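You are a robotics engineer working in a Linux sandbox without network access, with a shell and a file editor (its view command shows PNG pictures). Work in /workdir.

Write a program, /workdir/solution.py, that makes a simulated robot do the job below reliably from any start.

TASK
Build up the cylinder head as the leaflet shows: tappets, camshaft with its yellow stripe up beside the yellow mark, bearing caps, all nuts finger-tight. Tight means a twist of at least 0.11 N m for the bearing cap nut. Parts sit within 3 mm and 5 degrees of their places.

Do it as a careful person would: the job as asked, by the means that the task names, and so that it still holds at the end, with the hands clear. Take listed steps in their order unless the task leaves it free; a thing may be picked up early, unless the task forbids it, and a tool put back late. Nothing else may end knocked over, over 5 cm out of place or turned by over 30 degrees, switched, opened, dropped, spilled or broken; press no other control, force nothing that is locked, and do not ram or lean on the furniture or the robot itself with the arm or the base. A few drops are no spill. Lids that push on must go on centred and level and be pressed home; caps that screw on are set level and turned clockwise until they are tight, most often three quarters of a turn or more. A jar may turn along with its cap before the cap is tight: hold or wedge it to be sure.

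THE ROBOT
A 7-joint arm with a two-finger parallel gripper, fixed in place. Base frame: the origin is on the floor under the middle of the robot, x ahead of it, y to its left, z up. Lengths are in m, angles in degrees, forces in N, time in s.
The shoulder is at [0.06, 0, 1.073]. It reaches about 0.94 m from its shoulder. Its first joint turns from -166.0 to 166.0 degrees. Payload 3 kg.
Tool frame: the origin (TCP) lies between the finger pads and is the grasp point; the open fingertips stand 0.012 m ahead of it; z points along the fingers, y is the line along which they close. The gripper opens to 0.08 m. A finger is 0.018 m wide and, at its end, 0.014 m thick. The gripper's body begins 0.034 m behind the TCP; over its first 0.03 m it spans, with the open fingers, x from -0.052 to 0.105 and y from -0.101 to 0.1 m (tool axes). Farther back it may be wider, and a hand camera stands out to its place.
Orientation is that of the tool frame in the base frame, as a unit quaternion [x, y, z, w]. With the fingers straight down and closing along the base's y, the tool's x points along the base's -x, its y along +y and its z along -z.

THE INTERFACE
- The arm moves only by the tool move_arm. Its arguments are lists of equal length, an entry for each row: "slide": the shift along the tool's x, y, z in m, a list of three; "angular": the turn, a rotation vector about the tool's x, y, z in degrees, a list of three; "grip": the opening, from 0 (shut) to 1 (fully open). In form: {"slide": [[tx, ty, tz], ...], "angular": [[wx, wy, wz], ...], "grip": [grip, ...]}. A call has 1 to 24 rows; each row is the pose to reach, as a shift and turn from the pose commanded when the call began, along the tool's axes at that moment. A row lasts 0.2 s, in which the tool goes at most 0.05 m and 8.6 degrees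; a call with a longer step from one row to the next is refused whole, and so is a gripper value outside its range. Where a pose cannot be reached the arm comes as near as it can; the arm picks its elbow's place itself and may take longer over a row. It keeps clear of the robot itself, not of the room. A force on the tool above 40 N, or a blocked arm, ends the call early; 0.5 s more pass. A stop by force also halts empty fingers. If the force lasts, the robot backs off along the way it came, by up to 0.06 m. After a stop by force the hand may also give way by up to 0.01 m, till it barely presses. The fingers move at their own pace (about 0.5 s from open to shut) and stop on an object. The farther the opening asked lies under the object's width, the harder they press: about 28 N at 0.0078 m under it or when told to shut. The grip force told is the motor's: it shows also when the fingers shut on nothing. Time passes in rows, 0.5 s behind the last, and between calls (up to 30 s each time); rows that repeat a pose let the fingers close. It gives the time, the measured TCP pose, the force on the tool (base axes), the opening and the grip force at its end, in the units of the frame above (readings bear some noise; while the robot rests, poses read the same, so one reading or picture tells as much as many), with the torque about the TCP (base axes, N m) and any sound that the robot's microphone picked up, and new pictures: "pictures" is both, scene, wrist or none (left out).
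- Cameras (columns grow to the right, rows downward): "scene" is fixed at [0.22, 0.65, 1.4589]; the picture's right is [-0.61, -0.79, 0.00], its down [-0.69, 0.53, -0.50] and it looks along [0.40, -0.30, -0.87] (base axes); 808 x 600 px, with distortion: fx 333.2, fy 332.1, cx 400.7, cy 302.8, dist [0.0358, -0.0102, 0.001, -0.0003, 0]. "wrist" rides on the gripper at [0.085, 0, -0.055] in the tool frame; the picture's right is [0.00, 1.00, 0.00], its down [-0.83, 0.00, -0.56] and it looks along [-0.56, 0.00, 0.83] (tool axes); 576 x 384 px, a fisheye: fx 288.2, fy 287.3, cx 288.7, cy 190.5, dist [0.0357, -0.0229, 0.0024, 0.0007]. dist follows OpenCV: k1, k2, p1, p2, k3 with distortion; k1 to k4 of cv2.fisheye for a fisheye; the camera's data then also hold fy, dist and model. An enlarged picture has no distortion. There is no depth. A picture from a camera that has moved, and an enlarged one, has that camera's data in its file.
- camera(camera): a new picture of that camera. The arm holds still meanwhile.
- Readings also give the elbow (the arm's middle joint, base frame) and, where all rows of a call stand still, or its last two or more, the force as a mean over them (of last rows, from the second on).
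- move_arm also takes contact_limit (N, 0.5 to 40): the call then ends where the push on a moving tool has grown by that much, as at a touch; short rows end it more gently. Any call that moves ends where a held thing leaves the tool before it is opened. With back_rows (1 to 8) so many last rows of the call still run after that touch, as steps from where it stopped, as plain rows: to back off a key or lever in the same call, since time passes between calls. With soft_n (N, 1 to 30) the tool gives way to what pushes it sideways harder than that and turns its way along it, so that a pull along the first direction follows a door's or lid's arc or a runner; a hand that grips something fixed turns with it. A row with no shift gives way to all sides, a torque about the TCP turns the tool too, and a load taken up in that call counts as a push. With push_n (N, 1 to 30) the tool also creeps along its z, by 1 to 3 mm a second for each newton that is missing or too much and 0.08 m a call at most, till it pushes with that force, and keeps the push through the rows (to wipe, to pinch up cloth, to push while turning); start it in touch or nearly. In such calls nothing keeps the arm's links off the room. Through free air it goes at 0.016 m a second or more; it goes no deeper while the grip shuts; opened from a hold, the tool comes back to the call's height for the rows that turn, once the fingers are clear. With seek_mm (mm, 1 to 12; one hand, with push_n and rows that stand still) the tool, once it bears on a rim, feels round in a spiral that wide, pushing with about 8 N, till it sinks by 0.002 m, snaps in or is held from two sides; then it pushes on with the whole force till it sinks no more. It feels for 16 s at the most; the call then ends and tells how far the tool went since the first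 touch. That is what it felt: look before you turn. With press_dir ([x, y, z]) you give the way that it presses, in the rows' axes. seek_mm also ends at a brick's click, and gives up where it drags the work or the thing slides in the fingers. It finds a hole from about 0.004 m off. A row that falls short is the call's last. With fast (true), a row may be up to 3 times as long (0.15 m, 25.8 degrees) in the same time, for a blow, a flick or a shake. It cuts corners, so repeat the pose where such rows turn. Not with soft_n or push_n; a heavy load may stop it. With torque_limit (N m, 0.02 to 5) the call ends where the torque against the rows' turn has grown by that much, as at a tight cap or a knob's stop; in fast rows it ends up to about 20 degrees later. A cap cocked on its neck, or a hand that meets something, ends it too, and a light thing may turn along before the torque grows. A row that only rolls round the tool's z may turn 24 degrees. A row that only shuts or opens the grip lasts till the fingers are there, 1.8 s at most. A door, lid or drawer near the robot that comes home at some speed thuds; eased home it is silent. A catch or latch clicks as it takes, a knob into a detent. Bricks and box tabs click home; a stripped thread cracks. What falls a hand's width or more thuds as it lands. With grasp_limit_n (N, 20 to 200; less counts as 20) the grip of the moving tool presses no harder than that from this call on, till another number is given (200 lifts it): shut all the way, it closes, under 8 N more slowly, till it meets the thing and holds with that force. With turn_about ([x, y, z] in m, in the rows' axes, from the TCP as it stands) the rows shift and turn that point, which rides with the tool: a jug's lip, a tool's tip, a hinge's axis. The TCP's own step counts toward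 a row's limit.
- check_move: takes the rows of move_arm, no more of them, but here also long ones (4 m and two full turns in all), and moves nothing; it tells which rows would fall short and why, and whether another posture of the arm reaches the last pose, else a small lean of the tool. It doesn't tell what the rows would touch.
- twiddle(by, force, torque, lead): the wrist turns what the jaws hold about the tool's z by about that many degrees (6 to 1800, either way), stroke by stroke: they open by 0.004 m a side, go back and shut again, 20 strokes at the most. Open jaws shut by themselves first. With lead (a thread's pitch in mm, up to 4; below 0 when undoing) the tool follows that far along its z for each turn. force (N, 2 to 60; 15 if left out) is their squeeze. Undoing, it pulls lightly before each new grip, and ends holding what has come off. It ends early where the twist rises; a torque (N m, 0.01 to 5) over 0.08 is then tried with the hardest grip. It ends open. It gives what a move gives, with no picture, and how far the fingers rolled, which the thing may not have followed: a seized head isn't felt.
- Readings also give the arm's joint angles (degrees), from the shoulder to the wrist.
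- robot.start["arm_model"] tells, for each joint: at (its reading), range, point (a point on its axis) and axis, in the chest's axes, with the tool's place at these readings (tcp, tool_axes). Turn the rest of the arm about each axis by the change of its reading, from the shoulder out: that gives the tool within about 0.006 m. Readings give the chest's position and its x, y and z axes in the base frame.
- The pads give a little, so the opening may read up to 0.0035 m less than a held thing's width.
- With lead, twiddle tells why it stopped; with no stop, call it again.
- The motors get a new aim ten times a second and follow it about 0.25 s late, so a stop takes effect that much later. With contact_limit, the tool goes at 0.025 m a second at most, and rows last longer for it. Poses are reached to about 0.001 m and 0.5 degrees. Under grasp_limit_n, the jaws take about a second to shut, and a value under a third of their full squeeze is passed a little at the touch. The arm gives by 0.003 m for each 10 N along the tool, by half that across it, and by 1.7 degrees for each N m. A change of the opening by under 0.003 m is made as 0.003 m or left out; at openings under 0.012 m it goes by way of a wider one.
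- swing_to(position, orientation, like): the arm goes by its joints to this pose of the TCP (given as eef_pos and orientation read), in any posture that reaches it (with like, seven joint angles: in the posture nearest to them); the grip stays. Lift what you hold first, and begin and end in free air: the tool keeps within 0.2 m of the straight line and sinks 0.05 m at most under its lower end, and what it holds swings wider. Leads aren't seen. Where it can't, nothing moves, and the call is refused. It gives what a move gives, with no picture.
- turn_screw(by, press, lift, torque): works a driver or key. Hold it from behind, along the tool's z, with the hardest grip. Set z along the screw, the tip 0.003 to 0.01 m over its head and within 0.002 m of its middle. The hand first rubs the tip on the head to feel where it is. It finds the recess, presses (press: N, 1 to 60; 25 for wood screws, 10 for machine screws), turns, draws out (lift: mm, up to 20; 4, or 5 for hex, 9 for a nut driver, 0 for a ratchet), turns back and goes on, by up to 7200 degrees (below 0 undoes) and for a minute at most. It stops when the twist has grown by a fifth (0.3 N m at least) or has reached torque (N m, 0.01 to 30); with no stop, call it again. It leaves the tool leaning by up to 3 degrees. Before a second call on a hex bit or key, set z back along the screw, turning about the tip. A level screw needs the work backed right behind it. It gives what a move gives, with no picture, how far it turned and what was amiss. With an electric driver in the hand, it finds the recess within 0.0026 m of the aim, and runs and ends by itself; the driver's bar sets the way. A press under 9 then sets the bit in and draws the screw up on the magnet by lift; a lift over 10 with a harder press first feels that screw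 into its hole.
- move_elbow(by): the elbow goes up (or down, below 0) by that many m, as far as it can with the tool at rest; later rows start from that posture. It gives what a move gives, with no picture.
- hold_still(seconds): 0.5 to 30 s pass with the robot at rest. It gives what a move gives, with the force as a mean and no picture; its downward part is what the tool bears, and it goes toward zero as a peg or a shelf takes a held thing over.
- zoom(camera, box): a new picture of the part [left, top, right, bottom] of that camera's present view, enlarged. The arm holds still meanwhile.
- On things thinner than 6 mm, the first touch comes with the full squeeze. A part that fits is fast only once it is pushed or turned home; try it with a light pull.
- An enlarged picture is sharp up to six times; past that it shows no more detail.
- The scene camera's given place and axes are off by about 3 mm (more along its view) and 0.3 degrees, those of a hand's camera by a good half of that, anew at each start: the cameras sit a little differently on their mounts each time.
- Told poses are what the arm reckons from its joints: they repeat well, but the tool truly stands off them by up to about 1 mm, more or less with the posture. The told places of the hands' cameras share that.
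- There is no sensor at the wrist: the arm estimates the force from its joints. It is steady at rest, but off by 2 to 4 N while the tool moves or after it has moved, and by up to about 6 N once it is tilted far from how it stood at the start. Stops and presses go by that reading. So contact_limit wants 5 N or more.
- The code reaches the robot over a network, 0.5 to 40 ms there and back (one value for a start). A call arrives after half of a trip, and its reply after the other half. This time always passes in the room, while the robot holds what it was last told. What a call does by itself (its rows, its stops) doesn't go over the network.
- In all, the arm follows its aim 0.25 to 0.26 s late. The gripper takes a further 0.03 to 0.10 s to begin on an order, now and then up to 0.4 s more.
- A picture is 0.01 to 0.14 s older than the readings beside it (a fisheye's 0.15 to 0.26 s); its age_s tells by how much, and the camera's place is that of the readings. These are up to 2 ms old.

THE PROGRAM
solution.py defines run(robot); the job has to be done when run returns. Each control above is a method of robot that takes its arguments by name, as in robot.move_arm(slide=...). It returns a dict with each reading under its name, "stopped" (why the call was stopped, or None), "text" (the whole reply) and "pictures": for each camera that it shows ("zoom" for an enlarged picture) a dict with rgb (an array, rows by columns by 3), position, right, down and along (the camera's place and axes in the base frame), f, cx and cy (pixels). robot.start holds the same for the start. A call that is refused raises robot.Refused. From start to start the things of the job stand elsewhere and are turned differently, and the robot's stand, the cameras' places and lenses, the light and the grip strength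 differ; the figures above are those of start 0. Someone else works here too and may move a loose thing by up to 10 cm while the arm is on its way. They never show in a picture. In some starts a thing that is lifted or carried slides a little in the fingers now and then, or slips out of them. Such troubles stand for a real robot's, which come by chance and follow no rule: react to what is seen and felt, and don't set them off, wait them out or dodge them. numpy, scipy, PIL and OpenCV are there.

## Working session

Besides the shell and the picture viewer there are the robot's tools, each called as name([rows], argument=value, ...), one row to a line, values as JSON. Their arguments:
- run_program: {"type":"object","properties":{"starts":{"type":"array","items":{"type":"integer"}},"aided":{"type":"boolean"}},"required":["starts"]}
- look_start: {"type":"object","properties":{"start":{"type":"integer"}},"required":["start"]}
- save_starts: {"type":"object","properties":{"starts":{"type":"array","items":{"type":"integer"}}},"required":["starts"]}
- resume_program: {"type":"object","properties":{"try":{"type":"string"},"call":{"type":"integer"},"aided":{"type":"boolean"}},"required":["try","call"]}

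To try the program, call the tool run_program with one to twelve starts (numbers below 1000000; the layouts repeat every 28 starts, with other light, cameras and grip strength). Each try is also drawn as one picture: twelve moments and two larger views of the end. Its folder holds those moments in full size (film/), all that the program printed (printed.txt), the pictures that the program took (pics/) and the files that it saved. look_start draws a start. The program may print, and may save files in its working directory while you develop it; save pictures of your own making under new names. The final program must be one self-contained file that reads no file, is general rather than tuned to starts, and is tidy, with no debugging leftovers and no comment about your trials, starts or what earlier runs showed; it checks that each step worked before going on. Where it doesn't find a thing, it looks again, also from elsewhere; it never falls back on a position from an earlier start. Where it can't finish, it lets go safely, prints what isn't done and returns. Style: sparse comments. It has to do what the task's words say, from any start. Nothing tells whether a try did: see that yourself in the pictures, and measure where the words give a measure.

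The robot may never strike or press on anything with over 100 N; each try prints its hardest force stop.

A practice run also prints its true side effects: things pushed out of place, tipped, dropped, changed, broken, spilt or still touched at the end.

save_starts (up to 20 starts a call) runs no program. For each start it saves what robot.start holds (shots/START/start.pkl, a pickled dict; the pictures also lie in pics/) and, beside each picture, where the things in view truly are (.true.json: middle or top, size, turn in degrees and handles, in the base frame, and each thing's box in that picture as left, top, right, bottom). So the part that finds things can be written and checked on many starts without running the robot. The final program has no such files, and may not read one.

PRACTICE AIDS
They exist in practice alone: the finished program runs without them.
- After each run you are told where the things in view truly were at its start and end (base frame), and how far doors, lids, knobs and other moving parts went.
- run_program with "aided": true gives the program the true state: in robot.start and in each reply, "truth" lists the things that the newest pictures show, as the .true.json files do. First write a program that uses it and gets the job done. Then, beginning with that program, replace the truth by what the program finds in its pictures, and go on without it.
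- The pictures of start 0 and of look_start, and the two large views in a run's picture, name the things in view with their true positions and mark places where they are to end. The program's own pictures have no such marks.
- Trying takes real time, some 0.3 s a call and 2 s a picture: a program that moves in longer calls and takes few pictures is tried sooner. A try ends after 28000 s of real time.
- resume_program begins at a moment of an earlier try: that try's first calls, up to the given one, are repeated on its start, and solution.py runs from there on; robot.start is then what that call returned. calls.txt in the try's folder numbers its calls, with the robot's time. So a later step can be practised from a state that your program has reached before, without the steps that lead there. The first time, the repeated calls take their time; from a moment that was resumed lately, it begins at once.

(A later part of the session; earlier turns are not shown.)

```bash
cd /workdir && ls && wc -l src/* && ls runs | tail -5 && cat src/a_base.py
```

```text
__pycache__
ba.py
ba2.py
dl.py
fit0.pkl
grid.py
lib.py
meas.py
meas2.py
mk.py
mont.py
pics
runs
shots
solution.py
src
st_.py
start0
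t1.py
t2.py
v
xb2.py
xbase.py
  248 src/a_base.py
  151 src/b_shapes.py
  183 src/c_vision.py
  106 src/d_parts.py
  187 src/e_bench.py
  316 src/f_job.py
   61 src/z_dev.py
 1252 total
014_start9
015_start9
016_start9
017_start6
018_start6
"""Builds up the cylinder head: tappets, camshaft, bearing caps and nuts."""
import functools

import cv2
import numpy as np
from scipy.ndimage import gaussian_filter1d
from scipy.spatial.transform import Rotation

MM = 0.001
UP = np.array([0.0, 0.0, 1.0])
SHOULDER = np.array([0.06, 0.0, 1.073])


class Mishap(Exception):
    """A step went wrong and may be tried again."""


class Slipped(Mishap):
    pass


class Unfinished(Exception):
    pass


def rot(axis, degrees):
    return Rotation.from_euler(axis, degrees, degrees=True).as_matrix()


def unit(v):
    v = np.asarray(v, float)
    return v / (np.linalg.norm(v, axis=-1, keepdims=True) + 1e-12)


def wrap(angle, period=360.0):
    return (angle + period / 2) % period - period / 2


def heading(v):
    return np.degrees(np.arctan2(v[1], v[0]))


def azimuth(p):
    return heading(p - SHOULDER)


def apart(a, b):
    return np.linalg.norm((np.asarray(a) - b)[..., :2], axis=-1)


def polar(angle, radius, z):
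    return np.r_[SHOULDER[:2], z] + rot('z', angle)[:, 0] * radius


def down(yaw, tilt=0.0, lean=0.0):
    """Fingers down, the camera behind them as seen along yaw; tilt raises the camera's side."""
    return rot('z', yaw) @ np.diag([-1.0, 1.0, -1.0]) @ rot('y', tilt) @ rot('x', lean)


def twist(tool):
    """The tool's yaw against the way from the shoulder, within the range of the last joint."""
    return 47 + wrap(heading([tool.R[1, 1], -tool.R[0, 1]]) - azimuth(tool.p) - 47)


def reachable(tool):
    v = tool.local(SHOULDER) + 0.2067 * UP
    return 0.25 < np.hypot(v[2], np.hypot(v[0], v[1]) - 0.088) < 0.70 and -98 < twist(tool) < 196


class Frame:
    def __init__(self, p, R):
        self.p, self.R = np.array(p, float), np.array(R, float)

    def at(self, *x):
        return self.world(np.array(x, float) * MM)

    def world(self, x):
        return x @ self.R.T + self.p

    def local(self, x):
        return (x - self.p) @ self.R

    def moved(self, step):
        """Shifted (m) and turned (rad) along its own axes."""
        return Frame(self.world(step[:3]), self.R @ Rotation.from_rotvec(step[3:]).as_matrix())

    def raised(self, height):
        return Frame(self.p + UP * height, self.R)

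    def turned(self, degrees):
        return Frame(self.p, rot('z', degrees) @ self.R)

    def __matmul__(self, other):
        return Frame(self.world(other.p), self.R @ other.R)

    @property
    def inv(self):
        return Frame(-self.p @ self.R, self.R.T)

    @property
    def yaw(self):
        return heading(self.R[:, 0])

    @property
    def tilt(self):
        return np.degrees(np.arccos(np.clip(self.R[2, 2], -1, 1)))


class View:
    """A picture with its camera, corrected by the arm's calibration; screens hide parts of it."""

    def __init__(self, picture, arm=None, screens=()):
        self.picture = picture
        self.rgb = (picture['rgb'] * (arm.white if arm else 1)).astype(np.float32)
        self.screens = list(screens)
        self.f = np.array([picture['f'], picture.get('fy', picture['f'])])
        self.centre = np.array([picture['cx'], picture['cy']])
        self.fisheye = picture['dist'] if picture.get('model') == 'fisheye' else None
        u, _, v = np.linalg.svd(np.array([picture['right'], picture['down'], picture['along']]).T)
        self.told = Frame(picture['position'], u @ v)
        self.eye = self.told.moved(arm.mount) if arm else self.told

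    def project(self, x, eye=None):
        c = (eye or self.eye).local(x)
        if self.fisheye is None:
            return c[..., :2] / np.maximum(c[..., 2:], 1e-6) * self.f + self.centre
        r = np.linalg.norm(c[..., :2], axis=-1, keepdims=True) + 1e-12
        t = np.arctan2(r, c[..., 2:])
        bend = 1 + sum(k * t ** (2 * i + 2) for i, k in enumerate(self.fisheye))
        return c[..., :2] / r * t * bend * self.f + self.centre

    def inside(self, uv):
        return ((uv > 1) & (uv < np.array(self.rgb.shape[1::-1]) - 2)).all(-1)

    def sample(self, x):
        uv = self.project(x).astype(np.float32)
        seen = self.inside(uv)
        for shape, place in self.screens:
            seen[seen] = ~shape.hides(place.local(x[seen]), place.local(self.eye.p))
        return cv2.remap(self.rgb, uv[..., 0], uv[..., 1], cv2.INTER_LINEAR), seen


class Arm:
    def __init__(self, robot):
        self.robot = robot
        self.reply = robot.start
        self.aim = self.pose
        self.opening = min(0.08, self.reply['width'])
        self.held = None
        self.mount = np.zeros(6)
        self.white = np.ones(3)
        self.lens = robot.camera(camera='wrist')['pictures']['wrist']
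        self.camera = self.pose.inv @ View(self.lens).told

    @property
    def pose(self):
        return Frame(self.reply['eef_pos'], Rotation.from_quat(self.reply['orientation']).as_matrix())

    @property
    def width(self):
        return self.reply['width']

    def follow(self, path, **options):
        """Runs through the poses; tells whether the last one was reached."""
        for i in range(0, len(path), 24):
            rows = [self.aim.inv @ f for f in path[i:i + 24]]
            self.reply = self.robot.move_arm(
                slide=[r.p.tolist() for r in rows],
                angular=[Rotation.from_matrix(r.R).as_rotvec(degrees=True).tolist() for r in rows],
                grip=[self.opening / 0.08] * len(rows), **options)
            short = self.reply['stopped'] or 'out of reach' in self.reply['text']
            self.aim = self.pose if short or 'push_n' in options else path[i:i + 24][-1]
            if self.held and (self.width < self.held.kind.least - 3 * MM or 'left the' in str(self.reply['stopped'])):
                lost, self.held = self.held, None
                raise Slipped(f'a {lost.kind.name} slipped out of the fingers')
            if short:
                return False
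        return True

    @staticmethod
    def leg(a, b, step=0.04, swing=False):
        """Poses from a to b, straight or (swing) round the shoulder."""
        yaws = [azimuth(f.p) + twist(f) for f in (a, b)]
        level = rot('z', -yaws[0]) @ a.R
        tip = Rotation.from_matrix(level.T @ rot('z', -yaws[1]) @ b.R).as_rotvec()
        ends = np.array([[azimuth(f.p), apart(f.p, SHOULDER), f.p[2]] for f in (a, b)])
        arc = np.radians(abs(ends[1, 0] - ends[0, 0])) * ends[:, 1].max()
        length = np.hypot(arc, np.linalg.norm(ends[1, 1:] - ends[0, 1:])) if swing else np.linalg.norm(b.p - a.p)
        turn = np.hypot(yaws[1] - yaws[0], np.degrees(np.linalg.norm(tip)))
        n = int(max(1, np.ceil(length / step), np.ceil(turn / 8)))
        return [Frame(polar(*(ends[0] + (ends[1] - ends[0]) * t)) if swing else a.p + (b.p - a.p) * t,
                      rot('z', yaws[0] + (yaws[1] - yaws[0]) * t) @ level @ Rotation.from_rotvec(tip * t).as_matrix())
                for t in np.arange(1, n + 1) / n]

    def route(self, goal, height):
        """Up to the height, across and down."""
        over = [Frame(np.r_[f.p[:2], max(f.p[2], height)], f.R) for f in (self.aim, goal)]
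        return self.leg(self.aim, over[0]) + self.leg(*over, swing=True) + self.leg(over[1], goal)

    def glide(self, path):
        """Moves through free air and settles."""
        if not self.follow(path + path[-1:] * 2):
            raise Mishap('the arm was stopped on its way')
        # Sag and drift are taken into the aim, so that the next move ends where it should.
        drift = self.aim.inv @ self.pose
        self.aim = self.aim.moved(0.6 * np.r_[drift.p, Rotation.from_matrix(drift.R).as_rotvec()])

    def go(self, goal, step=0.04):
        self.glide(self.leg(self.aim, goal, step))

    def spin(self, goal):
        """Rolls the wrist to the goal, in the long rows that a plain roll allows."""
        start, turn = self.aim, twist(goal) - twist(self.aim)
        n = int(abs(turn) / 23) + 1
        path = [start.moved(np.r_[0, 0, 0, 0, 0, -np.radians(turn) * t]) for t in np.arange(1, n + 1) / n]
        self.follow([Frame(start.p + (goal.p - start.p) * (i + 1) / n, f.R) for i, f in enumerate(path)] + [goal])

    def touch(self, goal, limit=6.0):
        """Moves slowly till the goal or a touch; returns how far above the goal it ended."""
        self.follow(self.leg(self.aim, goal, 0.004) + [goal], contact_limit=limit)
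        return self.pose.p[2] - goal.p[2]

    def seek(self, force=8.0, span=3.0):
        self.follow([self.aim] * 3, push_n=force, seek_mm=span, press_dir=(-UP @ self.aim.R).tolist())

    def grip(self, opening):
        self.opening = opening
        self.follow([self.aim] * 3)

    def release(self, opening):
        self.held = None
        self.grip(opening)

    def viewpoint(self, target, distance, yaw, tilt):
        R = down(yaw, tilt)
        return Frame(target - R @ self.camera.world(UP * distance), R)

    def look(self, target=None, half=0.0):
        """A wrist picture, enlarged round the target if one is given."""
        if target is None:
            picture = self.robot.camera(camera='wrist')['pictures']['wrist']
        else:
            wide, eye = View(self.lens), self.pose @ self.camera
            h = np.clip(wide.f[0] * np.arctan2(half, np.linalg.norm(target - eye.p)), 44, 190)
            u, v = np.clip(wide.project(target, eye), h, np.array([575, 383]) - h)
            box = [int(u - h), int(v - h), int(u + h), int(v + h)]
            picture = self.robot.zoom(camera='wrist', box=box)['pictures']['zoom']
        return View(picture, self, [(finger_shape(self.width), self.pose)])
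```

```bash
cd /workdir && cat src/b_shapes.py src/c_vision.py
```

```text
class Shape:
    """Edges to match in pictures, and convex solids that hide edges. Given in mm, kept in m."""

    def __init__(self, spacing=2.0):
        self.spacing = spacing
        self.points, self.tangents = np.zeros((0, 3)), np.zeros((0, 3))
        self.barrels, self.solids = [], []

    def line(self, *corners):
        for a, b in zip(np.array(corners[:-1], float), np.array(corners[1:], float)):
            n = max(1, round(np.linalg.norm(b - a) / self.spacing))
            self.points = np.r_[self.points, (a + np.outer((np.arange(n) + 0.5) / n, b - a)) * MM]
            self.tangents = np.r_[self.tangents, np.tile(unit(b - a), (n, 1))]

    @staticmethod
    def spokes(axis, angles):
        u = np.array([0.0, 1.0, 0.0])
        return np.outer(np.cos(angles), u) + np.outer(np.sin(angles), np.cross(axis, u))

    def circle(self, centre, radius, axis=UP, share=1.0):
        n = max(12, round(2 * np.pi * radius * share / self.spacing))
        spokes = self.spokes(axis, (np.arange(n) + 0.5) / n * 2 * np.pi * share)
        self.points = np.r_[self.points, (np.array(centre) + radius * spokes) * MM]
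        self.tangents = np.r_[self.tangents, np.cross(axis, spokes)]

    def solid(self, normals, corners):
        self.solids.append((normals, ((normals * corners).sum(1) - 0.15) * MM))

    def box(self, low, high):
        self.solid(np.r_[-np.eye(3), np.eye(3)], np.array([low] * 3 + [high] * 3))

    def barrel(self, a, b, radius, ends=True, sides=True, faces=24):
        a, b = np.array(a, float), np.array(b, float)
        axis = unit(b - a)
        spokes = self.spokes(axis, np.arange(faces) / faces * 2 * np.pi)
        self.solid(np.r_[spokes, [-axis, axis]], np.r_[a + radius * spokes, [a, b]])
        if ends:
            self.circle(a, radius, axis)
            self.circle(b, radius, axis)
        if sides:
            n = max(1, round(np.linalg.norm(b - a) / self.spacing))
            self.barrels.append(((a + np.outer((np.arange(n) + 0.5) / n, b - a)) * MM, axis, radius * MM))

    def hides(self, points, eye):
        hidden = np.zeros(len(points), bool)
        for normals, offsets in self.solids:
            room, rate = offsets - points @ normals.T, (eye - points) @ normals.T + 1e-12
            enter = np.where(rate < 0, room / rate, 0).max(1)
            hidden |= np.maximum(enter, 0) < np.where(rate > 0, room / rate, 1).min(1)
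        return hidden

    def edges(self, frame, eye, screens=()):
        """Points and directions of the edges seen from the eye, in the shape's own frame."""
        local = frame.local(eye)
        points, tangents = [self.points], [self.tangents]
        for spine, axis, radius in self.barrels:
            out = local - spine[0] - axis * ((local - spine[0]) @ axis)
            c = min(1.0, radius / np.linalg.norm(out))
            for side in (-1, 1):
                points.append(spine + radius * (c * unit(out) + side * np.sqrt(1 - c * c) * np.cross(axis, unit(out))))
                tangents.append(np.tile(axis, (len(spine), 1)))
        points, tangents = np.concatenate(points), np.concatenate(tangents)
        hidden = self.hides(points, local)
        for shape, place in screens:
            hidden |= shape.hides(place.local(frame.world(points)), place.local(eye))
        return points[~hidden], tangents[~hidden]


BORES = {'large tappet': (-129, -29, 71), 'small tappet': (-71, 29, 129)}
SADDLES = (0, -100, 100)
LOBES = (-129, -71, -29, 29, 71, 129)
BOLT_HOLES = [(x, y) for x in (-146, -50, 50, 146) for y in (-46, 46)]
BENCH = 0.74  # usual bench height: only aims the first look
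DECK = 0.0845
TRAY = 0.004
HOVER = 0.045
PITCH = 0.00125


def head_shape():
    s = Shape(2.5)
    for x, y, radius in [(x, 0, 16.7) for x in BORES['large tappet']] + [(x, 0, 14.2) for x in BORES['small tappet']]:
        s.circle((x, y, 0), radius)
    for x, y in BOLT_HOLES:
        s.circle((x, y, 0), 5.4)
    s.box((-164, -68, -85), (164, 68, 0))
    for x in SADDLES:
        s.box((x - 10, -35, 0), (x + 10, 35, 25))
        for y in (-24, 24):
            s.box((x - 5, y - 5, 25), (x + 5, y + 5, 56))
    return s


def tappet_shape(radius):
    s = Shape()
    s.barrel((0, 0, -12.4), (0, 0, 12.4), radius)
    return s


def cap_shape():
    s = Shape()
    s.box((-9, -34, -10), (9, 34, 10))
    s.line((-9, -34, 10), (9, -34, 10), (9, 34, 10), (-9, 34, 10), (-9, -34, 10))
    for side in (-1, 1):
        s.line((-9, 12 * side, -10), (-9, 34 * side, -10), (9, 34 * side, -10), (9, 12 * side, -10), (-9, 12 * side, -10))
        s.circle((9 * side, 0, -10), 12, np.array([1.0, 0, 0]), 0.5)
        for end in (-1, 1):
            s.line((9 * side, 34 * end, -10), (9 * side, 34 * end, 10))
            s.circle((0, 24 * side, 10 * end), 4.6)
    return s


def nut_shape():
    s = Shape(1.0)
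    s.barrel((0, 0, -5.5), (0, 0, -4), 8, sides=False)
    s.barrel((0, 0, -4), (0, 0, 5.5), 6.5, ends=False, sides=False, faces=6)
    corners = [rot('z', a)[:, 0] * 7.5 for a in range(0, 361, 60)]
    s.line(*[c + UP * 5.5 for c in corners])
    for c in corners[:6]:
        s.line(c - UP * 4, c + UP * 5.5)
    for z in (-5.5, 5.5):
        s.circle((0, 0, z), 4.1)
    return s


def camshaft_shape():
    s = Shape(2.5)
    for a, b, radius in [(-178.5, -168.5, 22), (-114, -111, 15.5), (-89, -86, 15.5), (-11, 11, 12), (89, 111, 12)]:
        s.barrel((a, 0, 0), (b, 0, 0), radius)
    s.barrel((-161, 0, 0), (146.5, 0, 0), 10, ends=False)
    s.barrel((-168.5, 0, 0), (-161, 0, 0), 13, ends=False, sides=False)
    s.barrel((-111, 0, 0), (-89, 0, 0), 12, ends=False, sides=False)
    for x in LOBES:
        s.barrel((x - 6, 0, 0), (x + 6, 0, 0), 21, ends=False, sides=False)
        for face in (-6, 6):
            s.circle((x + face * 1.02, 0, 0), 10.1, np.array([1.0, 0, 0]))
    return s


def finger_shape(width):
    s = Shape()
    w = width / MM / 2
    for side in (-1, 1):
        for inner, outer, z0, z1 in [(0, 19, -10, 13), (8, 34, -34, -8)]:
            ys = sorted([side * (w + inner), side * (w + outer)])
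            s.box((-11, ys[0], z0), (11, ys[1], z1))
    s.box((-52, -110, -90), (35, 110, -32))
    return s


HEAD, CAMSHAFT = head_shape(), camshaft_shape()
def edge_pixels(view, frame, points, tangents):
    """Where edges fall in the picture, their normals there, and metres per pixel."""
    x = frame.world(points)
    uv = view.project(x)
    along = unit(view.project(x + tangents @ frame.R.T * 1e-4) - uv)
    return uv, along[:, ::-1] * [-1, 1], np.linalg.norm(x - view.eye.p, axis=1) / view.f[0]


def find_edges(view, uv, normals, span):
    """Offset and strength of the best colour step within span pixels along each normal."""
    blur = max(1.0, span / 6)
    image = cv2.GaussianBlur(view.rgb, (0, 0), blur)
    offsets = np.linspace(-1.3 * span, 1.3 * span, 27)
    at = (uv[:, None] + normals[:, None] * offsets[:, None]).astype(np.float32)
    profile = cv2.remap(image, at[..., 0], at[..., 1], cv2.INTER_LINEAR, borderMode=cv2.BORDER_REPLICATE)
    step = offsets[1] - offsets[0]
    slope = np.linalg.norm(gaussian_filter1d(profile, 1.0, axis=1, order=1), axis=2) * blur / step
    a, b, c = slope[:, :-2], slope[:, 1:-1], slope[:, 2:]
    merit = np.where((b >= a) & (b > c), b * np.exp(-0.5 * (offsets[1:-1] / span) ** 2), 0)
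    pick = np.arange(len(uv)), merit.argmax(1)
    shift = np.clip((a - c)[pick] / (2 * (a - 2 * b + c)[pick] - 1e-9), -0.5, 0.5)
    return offsets[1:-1][pick[1]] + shift * step, np.clip((b[pick] - 1.5) / 3, 0, 1) * (merit[pick] > 0)


def fit(shape, start, views, sigma, spans=(2.5, 1.5, 0.8, 0.5, 0.5), axes=np.eye(3), screens=(), mount=False):
    """Moves the shape onto the edges in the views; returns its frame and the share of edges found.

    sigma is how far it may be from start: mm along and degrees about the axes. With mount, the
    camera's seat on the hand is fitted as well.
    """
    sigma = np.r_[sigma, [2, 2, 4, 0.3, 0.3, 0.3] if mount else []] * np.tile([MM] * 3 + [np.pi / 180] * 3, 1 + mount)

    def place(x):
        step = x * sigma
        frame = Frame(start.p + axes @ step[:3], Rotation.from_rotvec(axes @ step[3:6]).as_matrix() @ start.R)
        return frame, [v.told.moved(step[6:]) if mount else v.eye for v in views]

    x, share = np.zeros(len(sigma)), 0.0
    for span in spans:
        frame, eyes = place(x)
        nudged = [place(x + 0.01 * e) for e in np.eye(len(x))]
        rows = []
        for i, view in enumerate(views):
            view.eye = eyes[i]
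            points, tangents = shape.edges(frame, view.eye.p, list(screens) + view.screens)
            uv, normals, scale = edge_pixels(view, frame, points, tangents)
            seen = view.inside(uv)
            if seen.sum() < 10:
                continue
            points, uv, normals, scale = points[seen], uv[seen], normals[seen], scale[seen]
            offset, strength = find_edges(view, uv, normals, max(2.0, span * MM / scale.mean()))
            slopes = [((view.project(f.world(points), e[i]) - uv) * normals).sum(1) / 0.01 for f, e in nudged]
            noise = np.maximum(0.3 * span * MM / scale, 0.5)
            rows.append(np.c_[np.array([offset] + slopes).T / noise[:, None], strength])
        if not rows:
            return start, 0.0
        rows = np.concatenate(rows)
        offset, slopes, strength = rows[:, 0], rows[:, 1:-1], rows[:, -1]
        step = np.zeros(len(x))
        for _ in range(6):
            weight = strength / (1 + (offset - slopes @ step) ** 2) * 30 * len(views) / len(rows)
            step = np.linalg.solve(slopes.T * weight @ slopes + np.eye(len(x)), slopes.T * weight @ offset - x)
        x += step
        share = np.mean(strength * np.exp(-((offset - slopes @ step) / 2) ** 2))
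    return place(x)[0], (x[6:] * sigma[6:] if mount else share)


def scan(shape, frames, view, reach, grain, screens=()):
    """Slides the shape level from each frame; returns (score, frame) pairs, the best first."""
    distance = np.linalg.norm(frames[0].p - view.eye.p)
    blur = max(0.8, 0.6 * grain * view.f[0] / distance)
    image = cv2.GaussianBlur(view.rgb, (0, 0), blur)
    gx, gy = (cv2.Sobel(image, cv2.CV_32F, *d, scale=blur / 8) for d in ((1, 0), (0, 1)))
    tensor = np.dstack([(gx * gx).sum(2), (gx * gy).sum(2), (gy * gy).sum(2)])
    steps = np.arange(-round(reach / grain), round(reach / grain) + 1) * grain
    shifts = np.array([(x, y, 0) for x in steps for y in steps])
    found = []
    for frame in frames:
        points, tangents = shape.edges(frame, view.eye.p, list(screens) + view.screens)
        if len(points) < 20:
            continue
        uv, n, _ = edge_pixels(view, frame, points, tangents)
        at = (uv + (view.project(frame.p + shifts) - view.project(frame.p))[:, None]).astype(np.float32)
        t = cv2.remap(tensor, at[..., 0], at[..., 1], cv2.INTER_LINEAR)
        across = np.abs(t[..., 0] * n[:, 0] ** 2 + 2 * t[..., 1] * n[:, 0] * n[:, 1] + t[..., 2] * n[:, 1] ** 2)
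        total = t[..., 0] + t[..., 2] + 1e-6
        scores = ((across / total) ** 3 * np.sqrt(total) / (np.sqrt(total) + 4)).mean(1)
        found.append((scores.max(), Frame(frame.p + shifts[scores.argmax()], frame.R)))
    return sorted(found, key=lambda f: -f[0])


class Plan:
    """The views laid flat on a level plane, seen from above."""

    def __init__(self, views, centre, half, grain):
        self.grain = grain
        steps = np.arange(-round(half / grain), round(half / grain) + 1) * grain
        self.points = centre + np.stack([*np.meshgrid(steps, steps), np.zeros((len(steps),) * 2)], -1)
        self.rgb = np.zeros(self.points.shape, np.float32)
        nearest = np.full(self.points.shape[:2], np.inf)
        for view in views:
            rgb, seen = view.sample(self.points)
            distance = apart(self.points, view.eye.p)
            take = seen & (distance < nearest)
            self.rgb[take], nearest[take] = rgb[take], distance[take]
        self.seen = np.isfinite(nearest)

    def match(self, image, paint, half, yaws):
        """Best (score, frame) of a pattern; paint gives its values and extent from x and y in mm."""
        n = round(half / self.grain)
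        x, y = np.meshgrid(*[np.arange(-n, n + 1) * self.grain / MM] * 2)
        image = cv2.copyMakeBorder(image.astype(np.float32), n, n, n, n, cv2.BORDER_REPLICATE)
        best = (-1.0, None)
        for yaw in yaws:
            c, s = rot('z', yaw)[:2, 0]
            values, extent = paint(c * x + s * y, c * y - s * x)
            extent = extent.astype(np.float32)
            values = cv2.GaussianBlur(values.astype(np.float32), (0, 0), 0.7)
            values = (values - (values * extent).sum() / extent.sum()) * extent
            cross, mean, square = (cv2.matchTemplate(a, b, cv2.TM_CCORR)
                                   for a, b in ((image, values), (image, extent), (image * image, extent)))
            spread = np.maximum(square - mean ** 2 / extent.sum(), 0) + 0.003 * extent.sum()
            score = cross / np.sqrt(spread * (values ** 2).sum())
            at = np.unravel_index(score.argmax(), score.shape)
            if score[at] > best[0]:
                best = (score[at], Frame(self.points[at], rot('z', yaw)))
        return best


def saturation(rgb):
    return (rgb.max(-1) - rgb.min(-1)) / (rgb.max(-1) + 12)


def yellowness(rgb):
    return (rgb[..., :2].min(-1) - rgb[..., 2]) / (rgb.max(-1) + 12)


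def paint_head(x, y):
    values = np.where((abs(x) < 163) & (abs(y) < 66), 1.0, 0.4)
    for hx, hy, radius in [(x, 0, 15) for x in LOBES] + [(x, y, 5) for x, y in BOLT_HOLES]:
        values[np.hypot(x - hx, y - hy) < radius] = 0
    return values, (abs(x) < 172) & (abs(y) < 74)


def paint_camshaft(x, y):
    values = np.where((abs(y) < 10) & (abs(x + 7) < 154), 0.0, 0.4)
    for middle, half, radius in [(x, 6, 15) for x in LOBES] + [(-172, 8, 20), (-100, 14, 13), (0, 11, 12), (100, 11, 12)]:
        values[(abs(x - middle) < half) & (abs(y) < radius)] = 1
    return values, (abs(x + 16) < 170) & (abs(y) < 16)


def paint_leaflet(x, y):
    return (abs(x) < 220) & (y > 0), (abs(x) < 260) & (abs(y) < 25)


def chroma(rgb):
    return rgb / (rgb.sum(-1, keepdims=True) + 1)


def covers(view, point):
    """Whether the view shows all round the point."""
    return view.sample(point + np.array([[(x, y, 0) for x in (-0.02, 0.02) for y in (-0.02, 0.02)]]))[1].all()


def blobs(plan, kind, region):
    """Points where a patch has the kind's colour and its surroundings have not, the clearest first."""
    mask = (kind.colour(plan.rgb) * plan.seen).astype(np.float32)
    radius = np.sqrt(kind.half[0] * kind.half[1]) / plan.grain
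    score = cv2.GaussianBlur(mask, (0, 0), 0.6 * radius) - cv2.GaussianBlur(mask, (0, 0), 1.5 * radius)
    peaks = region & (score > 0.14) & (score == cv2.dilate(score, np.ones((2 * round(1.2 * radius) + 1,) * 2, np.uint8)))
    return plan.points[peaks][np.argsort(-score[peaks])]


def match_part(kind, guess, view, reach):
    """Fits an upright part near the guess; returns its frame and the share of edges found."""
    yaws = np.arange(0, kind.turn, 10) - kind.turn // 20 * 10
    found = scan(kind.shape, [guess.turned(a) for a in yaws], view, reach, 0.001 if kind is NUT else 0.0015)
    if not found:
        return guess, 0.0
    frame, share = fit(kind.shape, found[0][1], [view], (2, 2, 0, 0, 0, 8 * (kind.turn > 10)), (1.5, 0.8, 0.5, 0.5))
    face = frame.world(np.array([[rot('z', a)[:, 0] * 0.68 * kind.half[0] + UP * kind.half[2] for a in range(0, 360, 30)]]))
    rgb, seen = view.sample(face)
    return frame, share * ((kind.colour(rgb) * seen).mean() > 0.4)
```

```bash
cd /workdir && cat src/d_parts.py src/e_bench.py
```

```text
def silver(rgb):
    return np.clip((0.3 - saturation(rgb)) / 0.12, 0, 1) * np.clip((rgb.max(-1) - 60) / 25, 0, 1)


def black(rgb):
    return np.clip((0.4 - saturation(rgb)) / 0.15, 0, 1) * np.clip((85 - rgb.max(-1)) / 25, 0, 1)


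def brass(rgb):
    return np.clip((yellowness(rgb) - 0.22) / 0.12, 0, 1)


class Kind:
    """half is the half size and corner the rounding seen from above (mm); turn is the symmetry."""

    def __init__(self, name, shape, colour, half, corner, turn, tip):
        self.name, self.shape, self.colour, self.turn = name, shape, colour, turn
        self.half, self.corner, self.tip = np.array(half) * MM, corner * MM, tip * MM
        self.least = 13 * MM if turn == 60 else 2 * self.half[0]
        self.size = np.linalg.norm(self.half)


LARGE = Kind('large tappet', tappet_shape(16.4), silver, (16.5, 16.5, 13), 16.5, 10, 3)
SMALL = Kind('small tappet', tappet_shape(13.9), black, (14, 14, 13), 14, 10, 3)
CAP = Kind('bearing cap', cap_shape(), silver, (9, 34, 10), 0, 180, 0)
NUT = Kind('nut', nut_shape(), brass, (8, 8, 5.5), 8, 60, -2)
SHAFT = Kind('camshaft', CAMSHAFT, silver, (10, 22, 22), 0, 360, 0)
COUNTS = {LARGE: 3, SMALL: 3, CAP: 3, NUT: 6}


class Part:
    def __init__(self, kind, frame):
        self.kind, self.frame = kind, frame
        self.tried = []

    @property
    def blocks(self):
        if self.kind is SHAFT:
            level = Frame(self.frame.p, rot('z', self.frame.yaw))
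            spans = [(-179, -161, 22), (-161, 147, 12), (-114, -86, 15.5)] + [(x - 6, x + 6, 22) for x in LOBES]
            return [Block(Frame(self.frame.at((a + b) / 2, 0, 0), level.R @ rot('y', 90)),
                          (-r, -r, (a - b) / 2), (r, r, (b - a) / 2), r * MM) for a, b, r in spans]
        return [Block(self.frame, -self.kind.half / MM, self.kind.half / MM, self.kind.corner)]


class Block:
    """An obstacle: a box in a frame, given in mm, with rounded upright corners."""

    def __init__(self, frame, low, high, corner=0.0):
        low, high = np.array(low, float), np.array(high, float)
        self.frame = Frame(frame.at(*(low + high) / 2), frame.R)
        self.half, self.corner = (high - low) / 2 * MM - [corner, corner, 0], corner

    def distance(self, points):
        def outside(a, b):
            return np.hypot(np.maximum(a, 0), np.maximum(b, 0)) + np.minimum(np.maximum(a, b), 0)

        q = abs(self.frame.local(points)) - self.half
        return outside(outside(q[..., 0], q[..., 1]) - self.corner, q[..., 2])


def skin(low, high, spacing):
    """Points on the faces of a box given in mm."""
    grid = np.stack(np.meshgrid(*[np.linspace(a, b, int((b - a) / spacing) + 2) for a, b in zip(low, high)]), -1)
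    return grid[((grid == low) | (grid == high)).any(-1)] * MM


BODY = np.concatenate([skin((-26, -102, -100), (26, 102, -34), 16), skin((-53, -20, -90), (-26, 20, -40), 16),
                       skin((62, -22, -90), (106, 22, -36), 16), skin((-75, -75, -280), (75, 75, -115), 45)])


@functools.lru_cache
def hand_points(opening):
    w = opening / MM / 2
    finger = np.concatenate([skin((-9, w, -4), (9, w + 15, 12), 7), skin((-10, w + 4, -16), (10, w + 22, -4), 9),
                             skin((-10, w + 14, -34), (10, w + 32, -16), 9)])
    return np.concatenate([finger, finger * [1, -1, 1], BODY])


def clearance(tool, points, blocks):
    near = [b for b in blocks if b.distance(tool.p) < 0.2]
    return min([0.05] + [b.distance(tool.world(points)).min() for b in near])


class Grasp:
    """A way to take an upright part: the tool's yaw against the part's, and its tilt."""

    def __init__(self, kind, angle, tilt):
        self.kind, self.angle, self.tilt = kind, angle, tilt
        across = kind is CAP and angle % 180 == 90
        self.width = 68 * MM if kind is CAP and not across else kind.least
        self.opening = min(0.08, self.width + 16 * MM)
        self.final = tilt == 0 and not across
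        self.cost = (0 if self.final else 100 + abs(tilt)) + (abs(wrap(angle, 60)) if kind is NUT else 0)

    def tool(self, part):
        R = down(part.yaw + self.angle, self.tilt)
        pad = R @ [-4 * MM * np.clip(self.tilt / 20, -1, 1), 0, 6 * MM]
        lowest = R[2, 2] * 12 * MM - abs(R[2, 0]) * 9 * MM
        tip = self.kind.tip if self.final else max(self.kind.tip - 8 * MM, 2.5 * MM - self.kind.half[2])
        return Frame(part.p + [-pad[0], -pad[1], tip - lowest], R)


def grasps(kind):
    angles = range(0, 360, 90 if kind is CAP else 10)
    return [Grasp(kind, a, t) for t in (0, 10, -10, 20, -20, 30, -30, 40) for a in angles]
class Bench:
    """What lies where, as found with the wrist camera."""

    def __init__(self, arm):
        self.arm = arm
        self.level = BENCH
        self.head = None
        self.views = []
        self.fixed = []
        self.loose = []
        self.fitted = []

    def blocks(self, but=None):
        return self.fixed + [b for part in self.loose + self.fitted if part is not but for b in part.blocks]

    def travel(self, goal):
        """Goes to the goal by the lowest route that is clear."""
        points, blocks = hand_points(max(self.arm.opening, self.arm.width)), self.blocks()
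        for height in (0.19, 0.24, 0.31):
            route = self.arm.route(goal, self.level + height)
            aloft = [f for f in route if f.p[2] > self.level + height - MM]
            if self.head and all(clearance(f, points, blocks) > 0.015 for f in aloft):
                break
        self.arm.glide(route)

    def sweep(self, azimuths):
        if abs(azimuths[0] - azimuth(self.arm.pose.p)) > abs(azimuths[-1] - azimuth(self.arm.pose.p)):
            azimuths = azimuths[::-1]
        views = []
        for angle in azimuths:
            self.travel(self.arm.viewpoint(polar(angle, 0.6, self.level), 0.43, angle + 90, 24))
            views.append(self.arm.look())
        return views

    def plan(self, height, grain, screens=()):
        views = [View(v.picture, self.arm, v.screens + list(screens)) for v in self.views]
        centre = self.head.p if self.head else SHOULDER
        return Plan(views, np.r_[centre[:2], self.level + height], 0.75 if self.head else 0.95, grain)

    def find_head(self):
        for azimuths in (range(-40, 96, 27), range(-148, -66, 27), range(122, 150, 27)):
            self.views += self.sweep(list(azimuths))
            plan = self.plan(DECK, 0.004)
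            score, rough = plan.match(plan.rgb.mean(2) / 255, paint_head, 0.19, range(0, 180, 3))
            if score > 0.3 and self.measure_head(rough):
                return
        raise Unfinished('the cylinder head was not found')

    def measure_head(self, rough):
        """Fits the head, and with it the camera's seat on the hand, in views from all round."""
        arm, facing = self.arm, azimuth(rough.p)
        self.travel(arm.viewpoint(rough.p, 0.3, facing, 30))
        first = arm.look(rough.p, 0.19)
        guesses = [rough.raised(dz * MM).turned(a + flip)
                   for dz in range(-30, 31, 6) for a in range(-4, 5, 2) for flip in (0, 180)]
        fits = [fit(HEAD, f, [first], (3, 3, 6, 0, 0, 2)) for _, f in scan(HEAD, guesses, first, 0.02, 0.002)[:4]]
        head, share = max(fits, key=lambda f: f[1])
        mark = first.sample(head.world(np.array([[(-163, y, 6) for y in range(-54, -32, 3)]]) * MM))[0]
        if share < 0.4 or yellowness(mark).mean() < 0.15:
            return False
        views = []
        for turn, tilt in ((-80, 0), (10, 34), (100, 0), (190, 30)):
            arm.go(arm.viewpoint(head.p, 0.2 if tilt else 0.185, facing + turn, tilt))
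            views.append(arm.look(head.p, 0.1))
        head, arm.mount = fit(HEAD, head, views + [first], (3, 3, 3, 0, 0, 1), mount=True)
        head, share = fit(HEAD, head, views[::2], (1, 1, 1, 0, 0, 0.1), (0.6, 0.5))
        deck = first.sample(head.world(np.array([[(x, y, 0) for x in range(-135, 136, 9)] for y in (-52, 52)]) * MM))[0]
        grey = np.median(deck.reshape(-1, 3), axis=0)
        arm.white = arm.white * grey.mean() / grey
        self.head, self.level = head, head.p[2] - DECK
        self.fixed = [Block(head, (-166, -70, -90), (166, 70, 0)), Block(head, (-135, -82, -90), (135, 82, -10)),
                      Block(head, (-172, -60, -30), (-155, -25, 8))]
        self.fixed += [Block(head, (-164, y - 3, 0), (164, y + 3, 6)) for y in (-63, 63)]
        self.fixed += [Block(head, (x - 3, -66, 0), (x + 3, 66, 6)) for x in (-161, 161)]
        self.fixed += [Block(head, (x - 9, -34, 0), (x + 9, 34, 24.5)) for x in SADDLES]
        self.fixed += [Block(head, (x - 4, y - 4, 0), (x + 4, y + 4, 54.5), 4 * MM) for x in SADDLES for y in (-24, 24)]
        return share > 0.4

    def survey(self):
        """Finds the bare bench, the leaflet, the camshaft and the small parts."""
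        plan = self.plan(0, 0.005, [(HEAD, self.head)])
        gap = self.fixed[0].distance(plan.points)
        self.tint = np.median(chroma(plan.rgb[plan.seen & (gap > 0.03) & (gap < 0.15)]), axis=0)
        facing = azimuth(self.head.p) - 90
        paper = plan.rgb.min(2) / 255 * (saturation(plan.rgb) < 0.3)
        paper *= (gap < 0.45) & (apart(plan.points, SHOULDER) > apart(self.head.p, SHOULDER))
        score, edge = plan.match(paper, paint_leaflet, 0.27, facing + np.arange(-60, 61, 3))
        if score > 0.5:
            self.fixed.append(Block(Frame(edge.p, edge.R @ rot('x', -22)), (-230, 0, 0), (230, 100, 300)))
        self.bare = plan.points, plan.seen & self.ground(plan.rgb)[0]
        self.find_shaft()
        for kind in COUNTS:
            self.search(kind)

    def find_shaft(self):
        plan = self.plan(0.035, 0.003)
        score, rough = plan.match(plan.rgb.mean(2) / 255, paint_camshaft, 0.19, range(0, 360, 3))
        self.loose = [p for p in self.loose if p.kind is not SHAFT]
        if score > 0.35:
            self.loose.append(Part(SHAFT, rough.raised(-0.006)))

    def missing(self, kind):
        return COUNTS[kind] - sum(p.kind is kind for p in self.loose + self.fitted)

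    def search(self, kind):
        """Looks closer at the likely spots of the last sweep till no part of this kind is missing."""
        spots = self.spots(self.plan(2 * kind.half[2], 0.002, [(HEAD, self.head)]), kind)
        for _ in range(4):
            spots = [p for p in spots if all(b.distance(p) > 0.004 for b in self.blocks())]
            if not spots or self.missing(kind) <= 0:
                return
            centre = np.mean([p for p in spots[:COUNTS[kind] + 1] if apart(p, spots[0]) < 0.17], axis=0)
            self.inspect(centre)
            spots = [p for p in spots if apart(p, centre) > 0.12]

    def inspect(self, centre, turn=0):
        """Looks down on a patch of the bench and notes the parts there."""
        arm, centre = self.arm, np.r_[centre[:2], self.level + 0.01]
        poses = [arm.viewpoint(centre, 0.33, azimuth(centre) + turn, tilt) for tilt in (30, 20, 10, 0, -10)]
        self.travel(next((f for f in poses if reachable(f)), poses[-1]))
        view = arm.look(centre, 0.19)
        view.screens += [(HEAD, self.head)]
        self.loose = [p for p in self.loose if p.kind is SHAFT or not covers(view, p.frame.p)]
        hits = []
        for kind in COUNTS:
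            plan = Plan([view], np.r_[centre[:2], self.level + 2 * kind.half[2]], 0.25, 0.0015)
            for spot in self.spots(plan, kind)[:COUNTS[kind] + 6]:
                hits.append((kind, *match_part(kind, self.standing(kind, spot, view), view, 0.012)))
        for kind, frame, share in sorted(hits, key=lambda hit: -hit[2]):
            if share > 0.5 and self.missing(kind) > 0 and all(b.distance(frame.p) > 0.003 for b in self.blocks()):
                self.loose.append(Part(kind, frame))

    def ground(self, rgb):
        """Which colours are the bench's, and which a tray's."""
        off = np.linalg.norm(chroma(rgb) - self.tint, axis=-1)
        return off < 0.05, (off > 0.07) & (saturation(rgb) > 0.35)

    def spots(self, plan, kind):
        """Patches of the kind's colour amid bench or tray."""
        window = (2 * round((kind.size + 0.02) / plan.grain) + 1,) * 2
        amid = cv2.blur((np.any(self.ground(plan.rgb), axis=0) * plan.seen).astype(np.float32), window)
        amid = amid > 0.55 * cv2.blur(plan.seen.astype(np.float32), window)
        return blobs(plan, kind, amid & (abs(apart(plan.points, SHOULDER) - 0.6) < 0.36))

    def standing(self, kind, spot, view):
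        """The frame of a part that stands at the spot, on the bare bench or in a tray."""
        ring = np.array([[rot('z', a)[:, 0] * k for a in range(0, 360, 10)] for k in (0.8, 1.1, 1.4)])
        rgb, seen = view.sample(np.r_[spot[:2], self.level] + ring * (kind.size + 0.004))
        bench, tray = (mask[seen].sum() for mask in self.ground(rgb))
        return Frame(np.r_[spot[:2], self.level + TRAY * (tray > bench) + kind.half[2]], np.eye(3))

    def measure_shaft(self, rough):
        """The camshaft's frame, its z through the stripe, or None if it isn't near the rough one."""
        arm, screens = self.arm, [(HEAD, self.head)]
        level = Frame(rough.p, rot('z', rough.yaw))
        self.travel(arm.viewpoint(level.at(-16, 0, 0), 0.3, azimuth(level.p) + 40, 32))
        views = [arm.look(level.at(-16, 0, 0), 0.19)]
        guesses = [level.turned(a).raised(dz * MM) for a in np.arange(-4, 4.1, 1) for dz in (-8, 0, 8)]
        found = scan(CAMSHAFT, guesses, views[0], 0.016, 0.002, screens)
        frame, share = fit(CAMSHAFT, found[0][1], views, (3, 3, 6, 0, 2, 2), axes=level.R, screens=screens)
        if share < 0.45:
            return None
        arm.go(arm.viewpoint(frame.at(-150, 0, 0), 0.22, azimuth(level.p) + 40, 32))
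        views.append(arm.look(frame.at(-140, 0, 0), 0.06))
        frame, share = fit(CAMSHAFT, frame, views, (2, 2, 4, 0, 2, 1), (1.5, 0.8, 0.5), level.R, screens)
        angles = np.arange(-85, 85.1, 0.5)
        rim = np.array([[rot('x', a) @ (x * MM, 0, 22.3 * MM) for a in angles] for x in (-175.5, -173.5, -171.5)])
        yellow = yellowness(views[1].sample(frame.world(rim))[0]).mean(0)
        stripe = yellow > max(0.35, 0.5 * yellow.max())
        roll = angles[stripe].mean() if stripe.sum() > 8 else 179.0
        return Frame(frame.p, frame.R @ rot('x', roll)) if share > 0.45 else None

    def room(self, tool, opening, but=None):
        """How clear the hand is of everything at this pose; below zero if it can't be there."""
        points = hand_points(opening)
        if (not reachable(tool) or not reachable(tool.raised(HOVER))
                or tool.world(points)[:, 2].min() < self.level + 0.002 or tool.world(BODY)[:, 2].min() < self.level + 0.015):
            return -1.0
        return clearance(tool, points, self.blocks(but))

    def free_spots(self, near):
        """Bare spots of the bench with room for the hand, the handiest first."""
        points, bare = self.bare
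        bare = cv2.morphologyEx(bare.astype(np.uint8), cv2.MORPH_CLOSE, np.ones((3, 3), np.uint8))
        points = points[(cv2.distanceTransform(bare, cv2.DIST_L2, 3) > 11) & (abs(apart(points, SHOULDER) - 0.57) < 0.17)][::7]
        room = np.min([b.distance(points + UP * 0.03) for b in self.blocks()], axis=0)
        return points[np.argsort(apart(points, near) - 10 * np.minimum(room, 0.13))]
```

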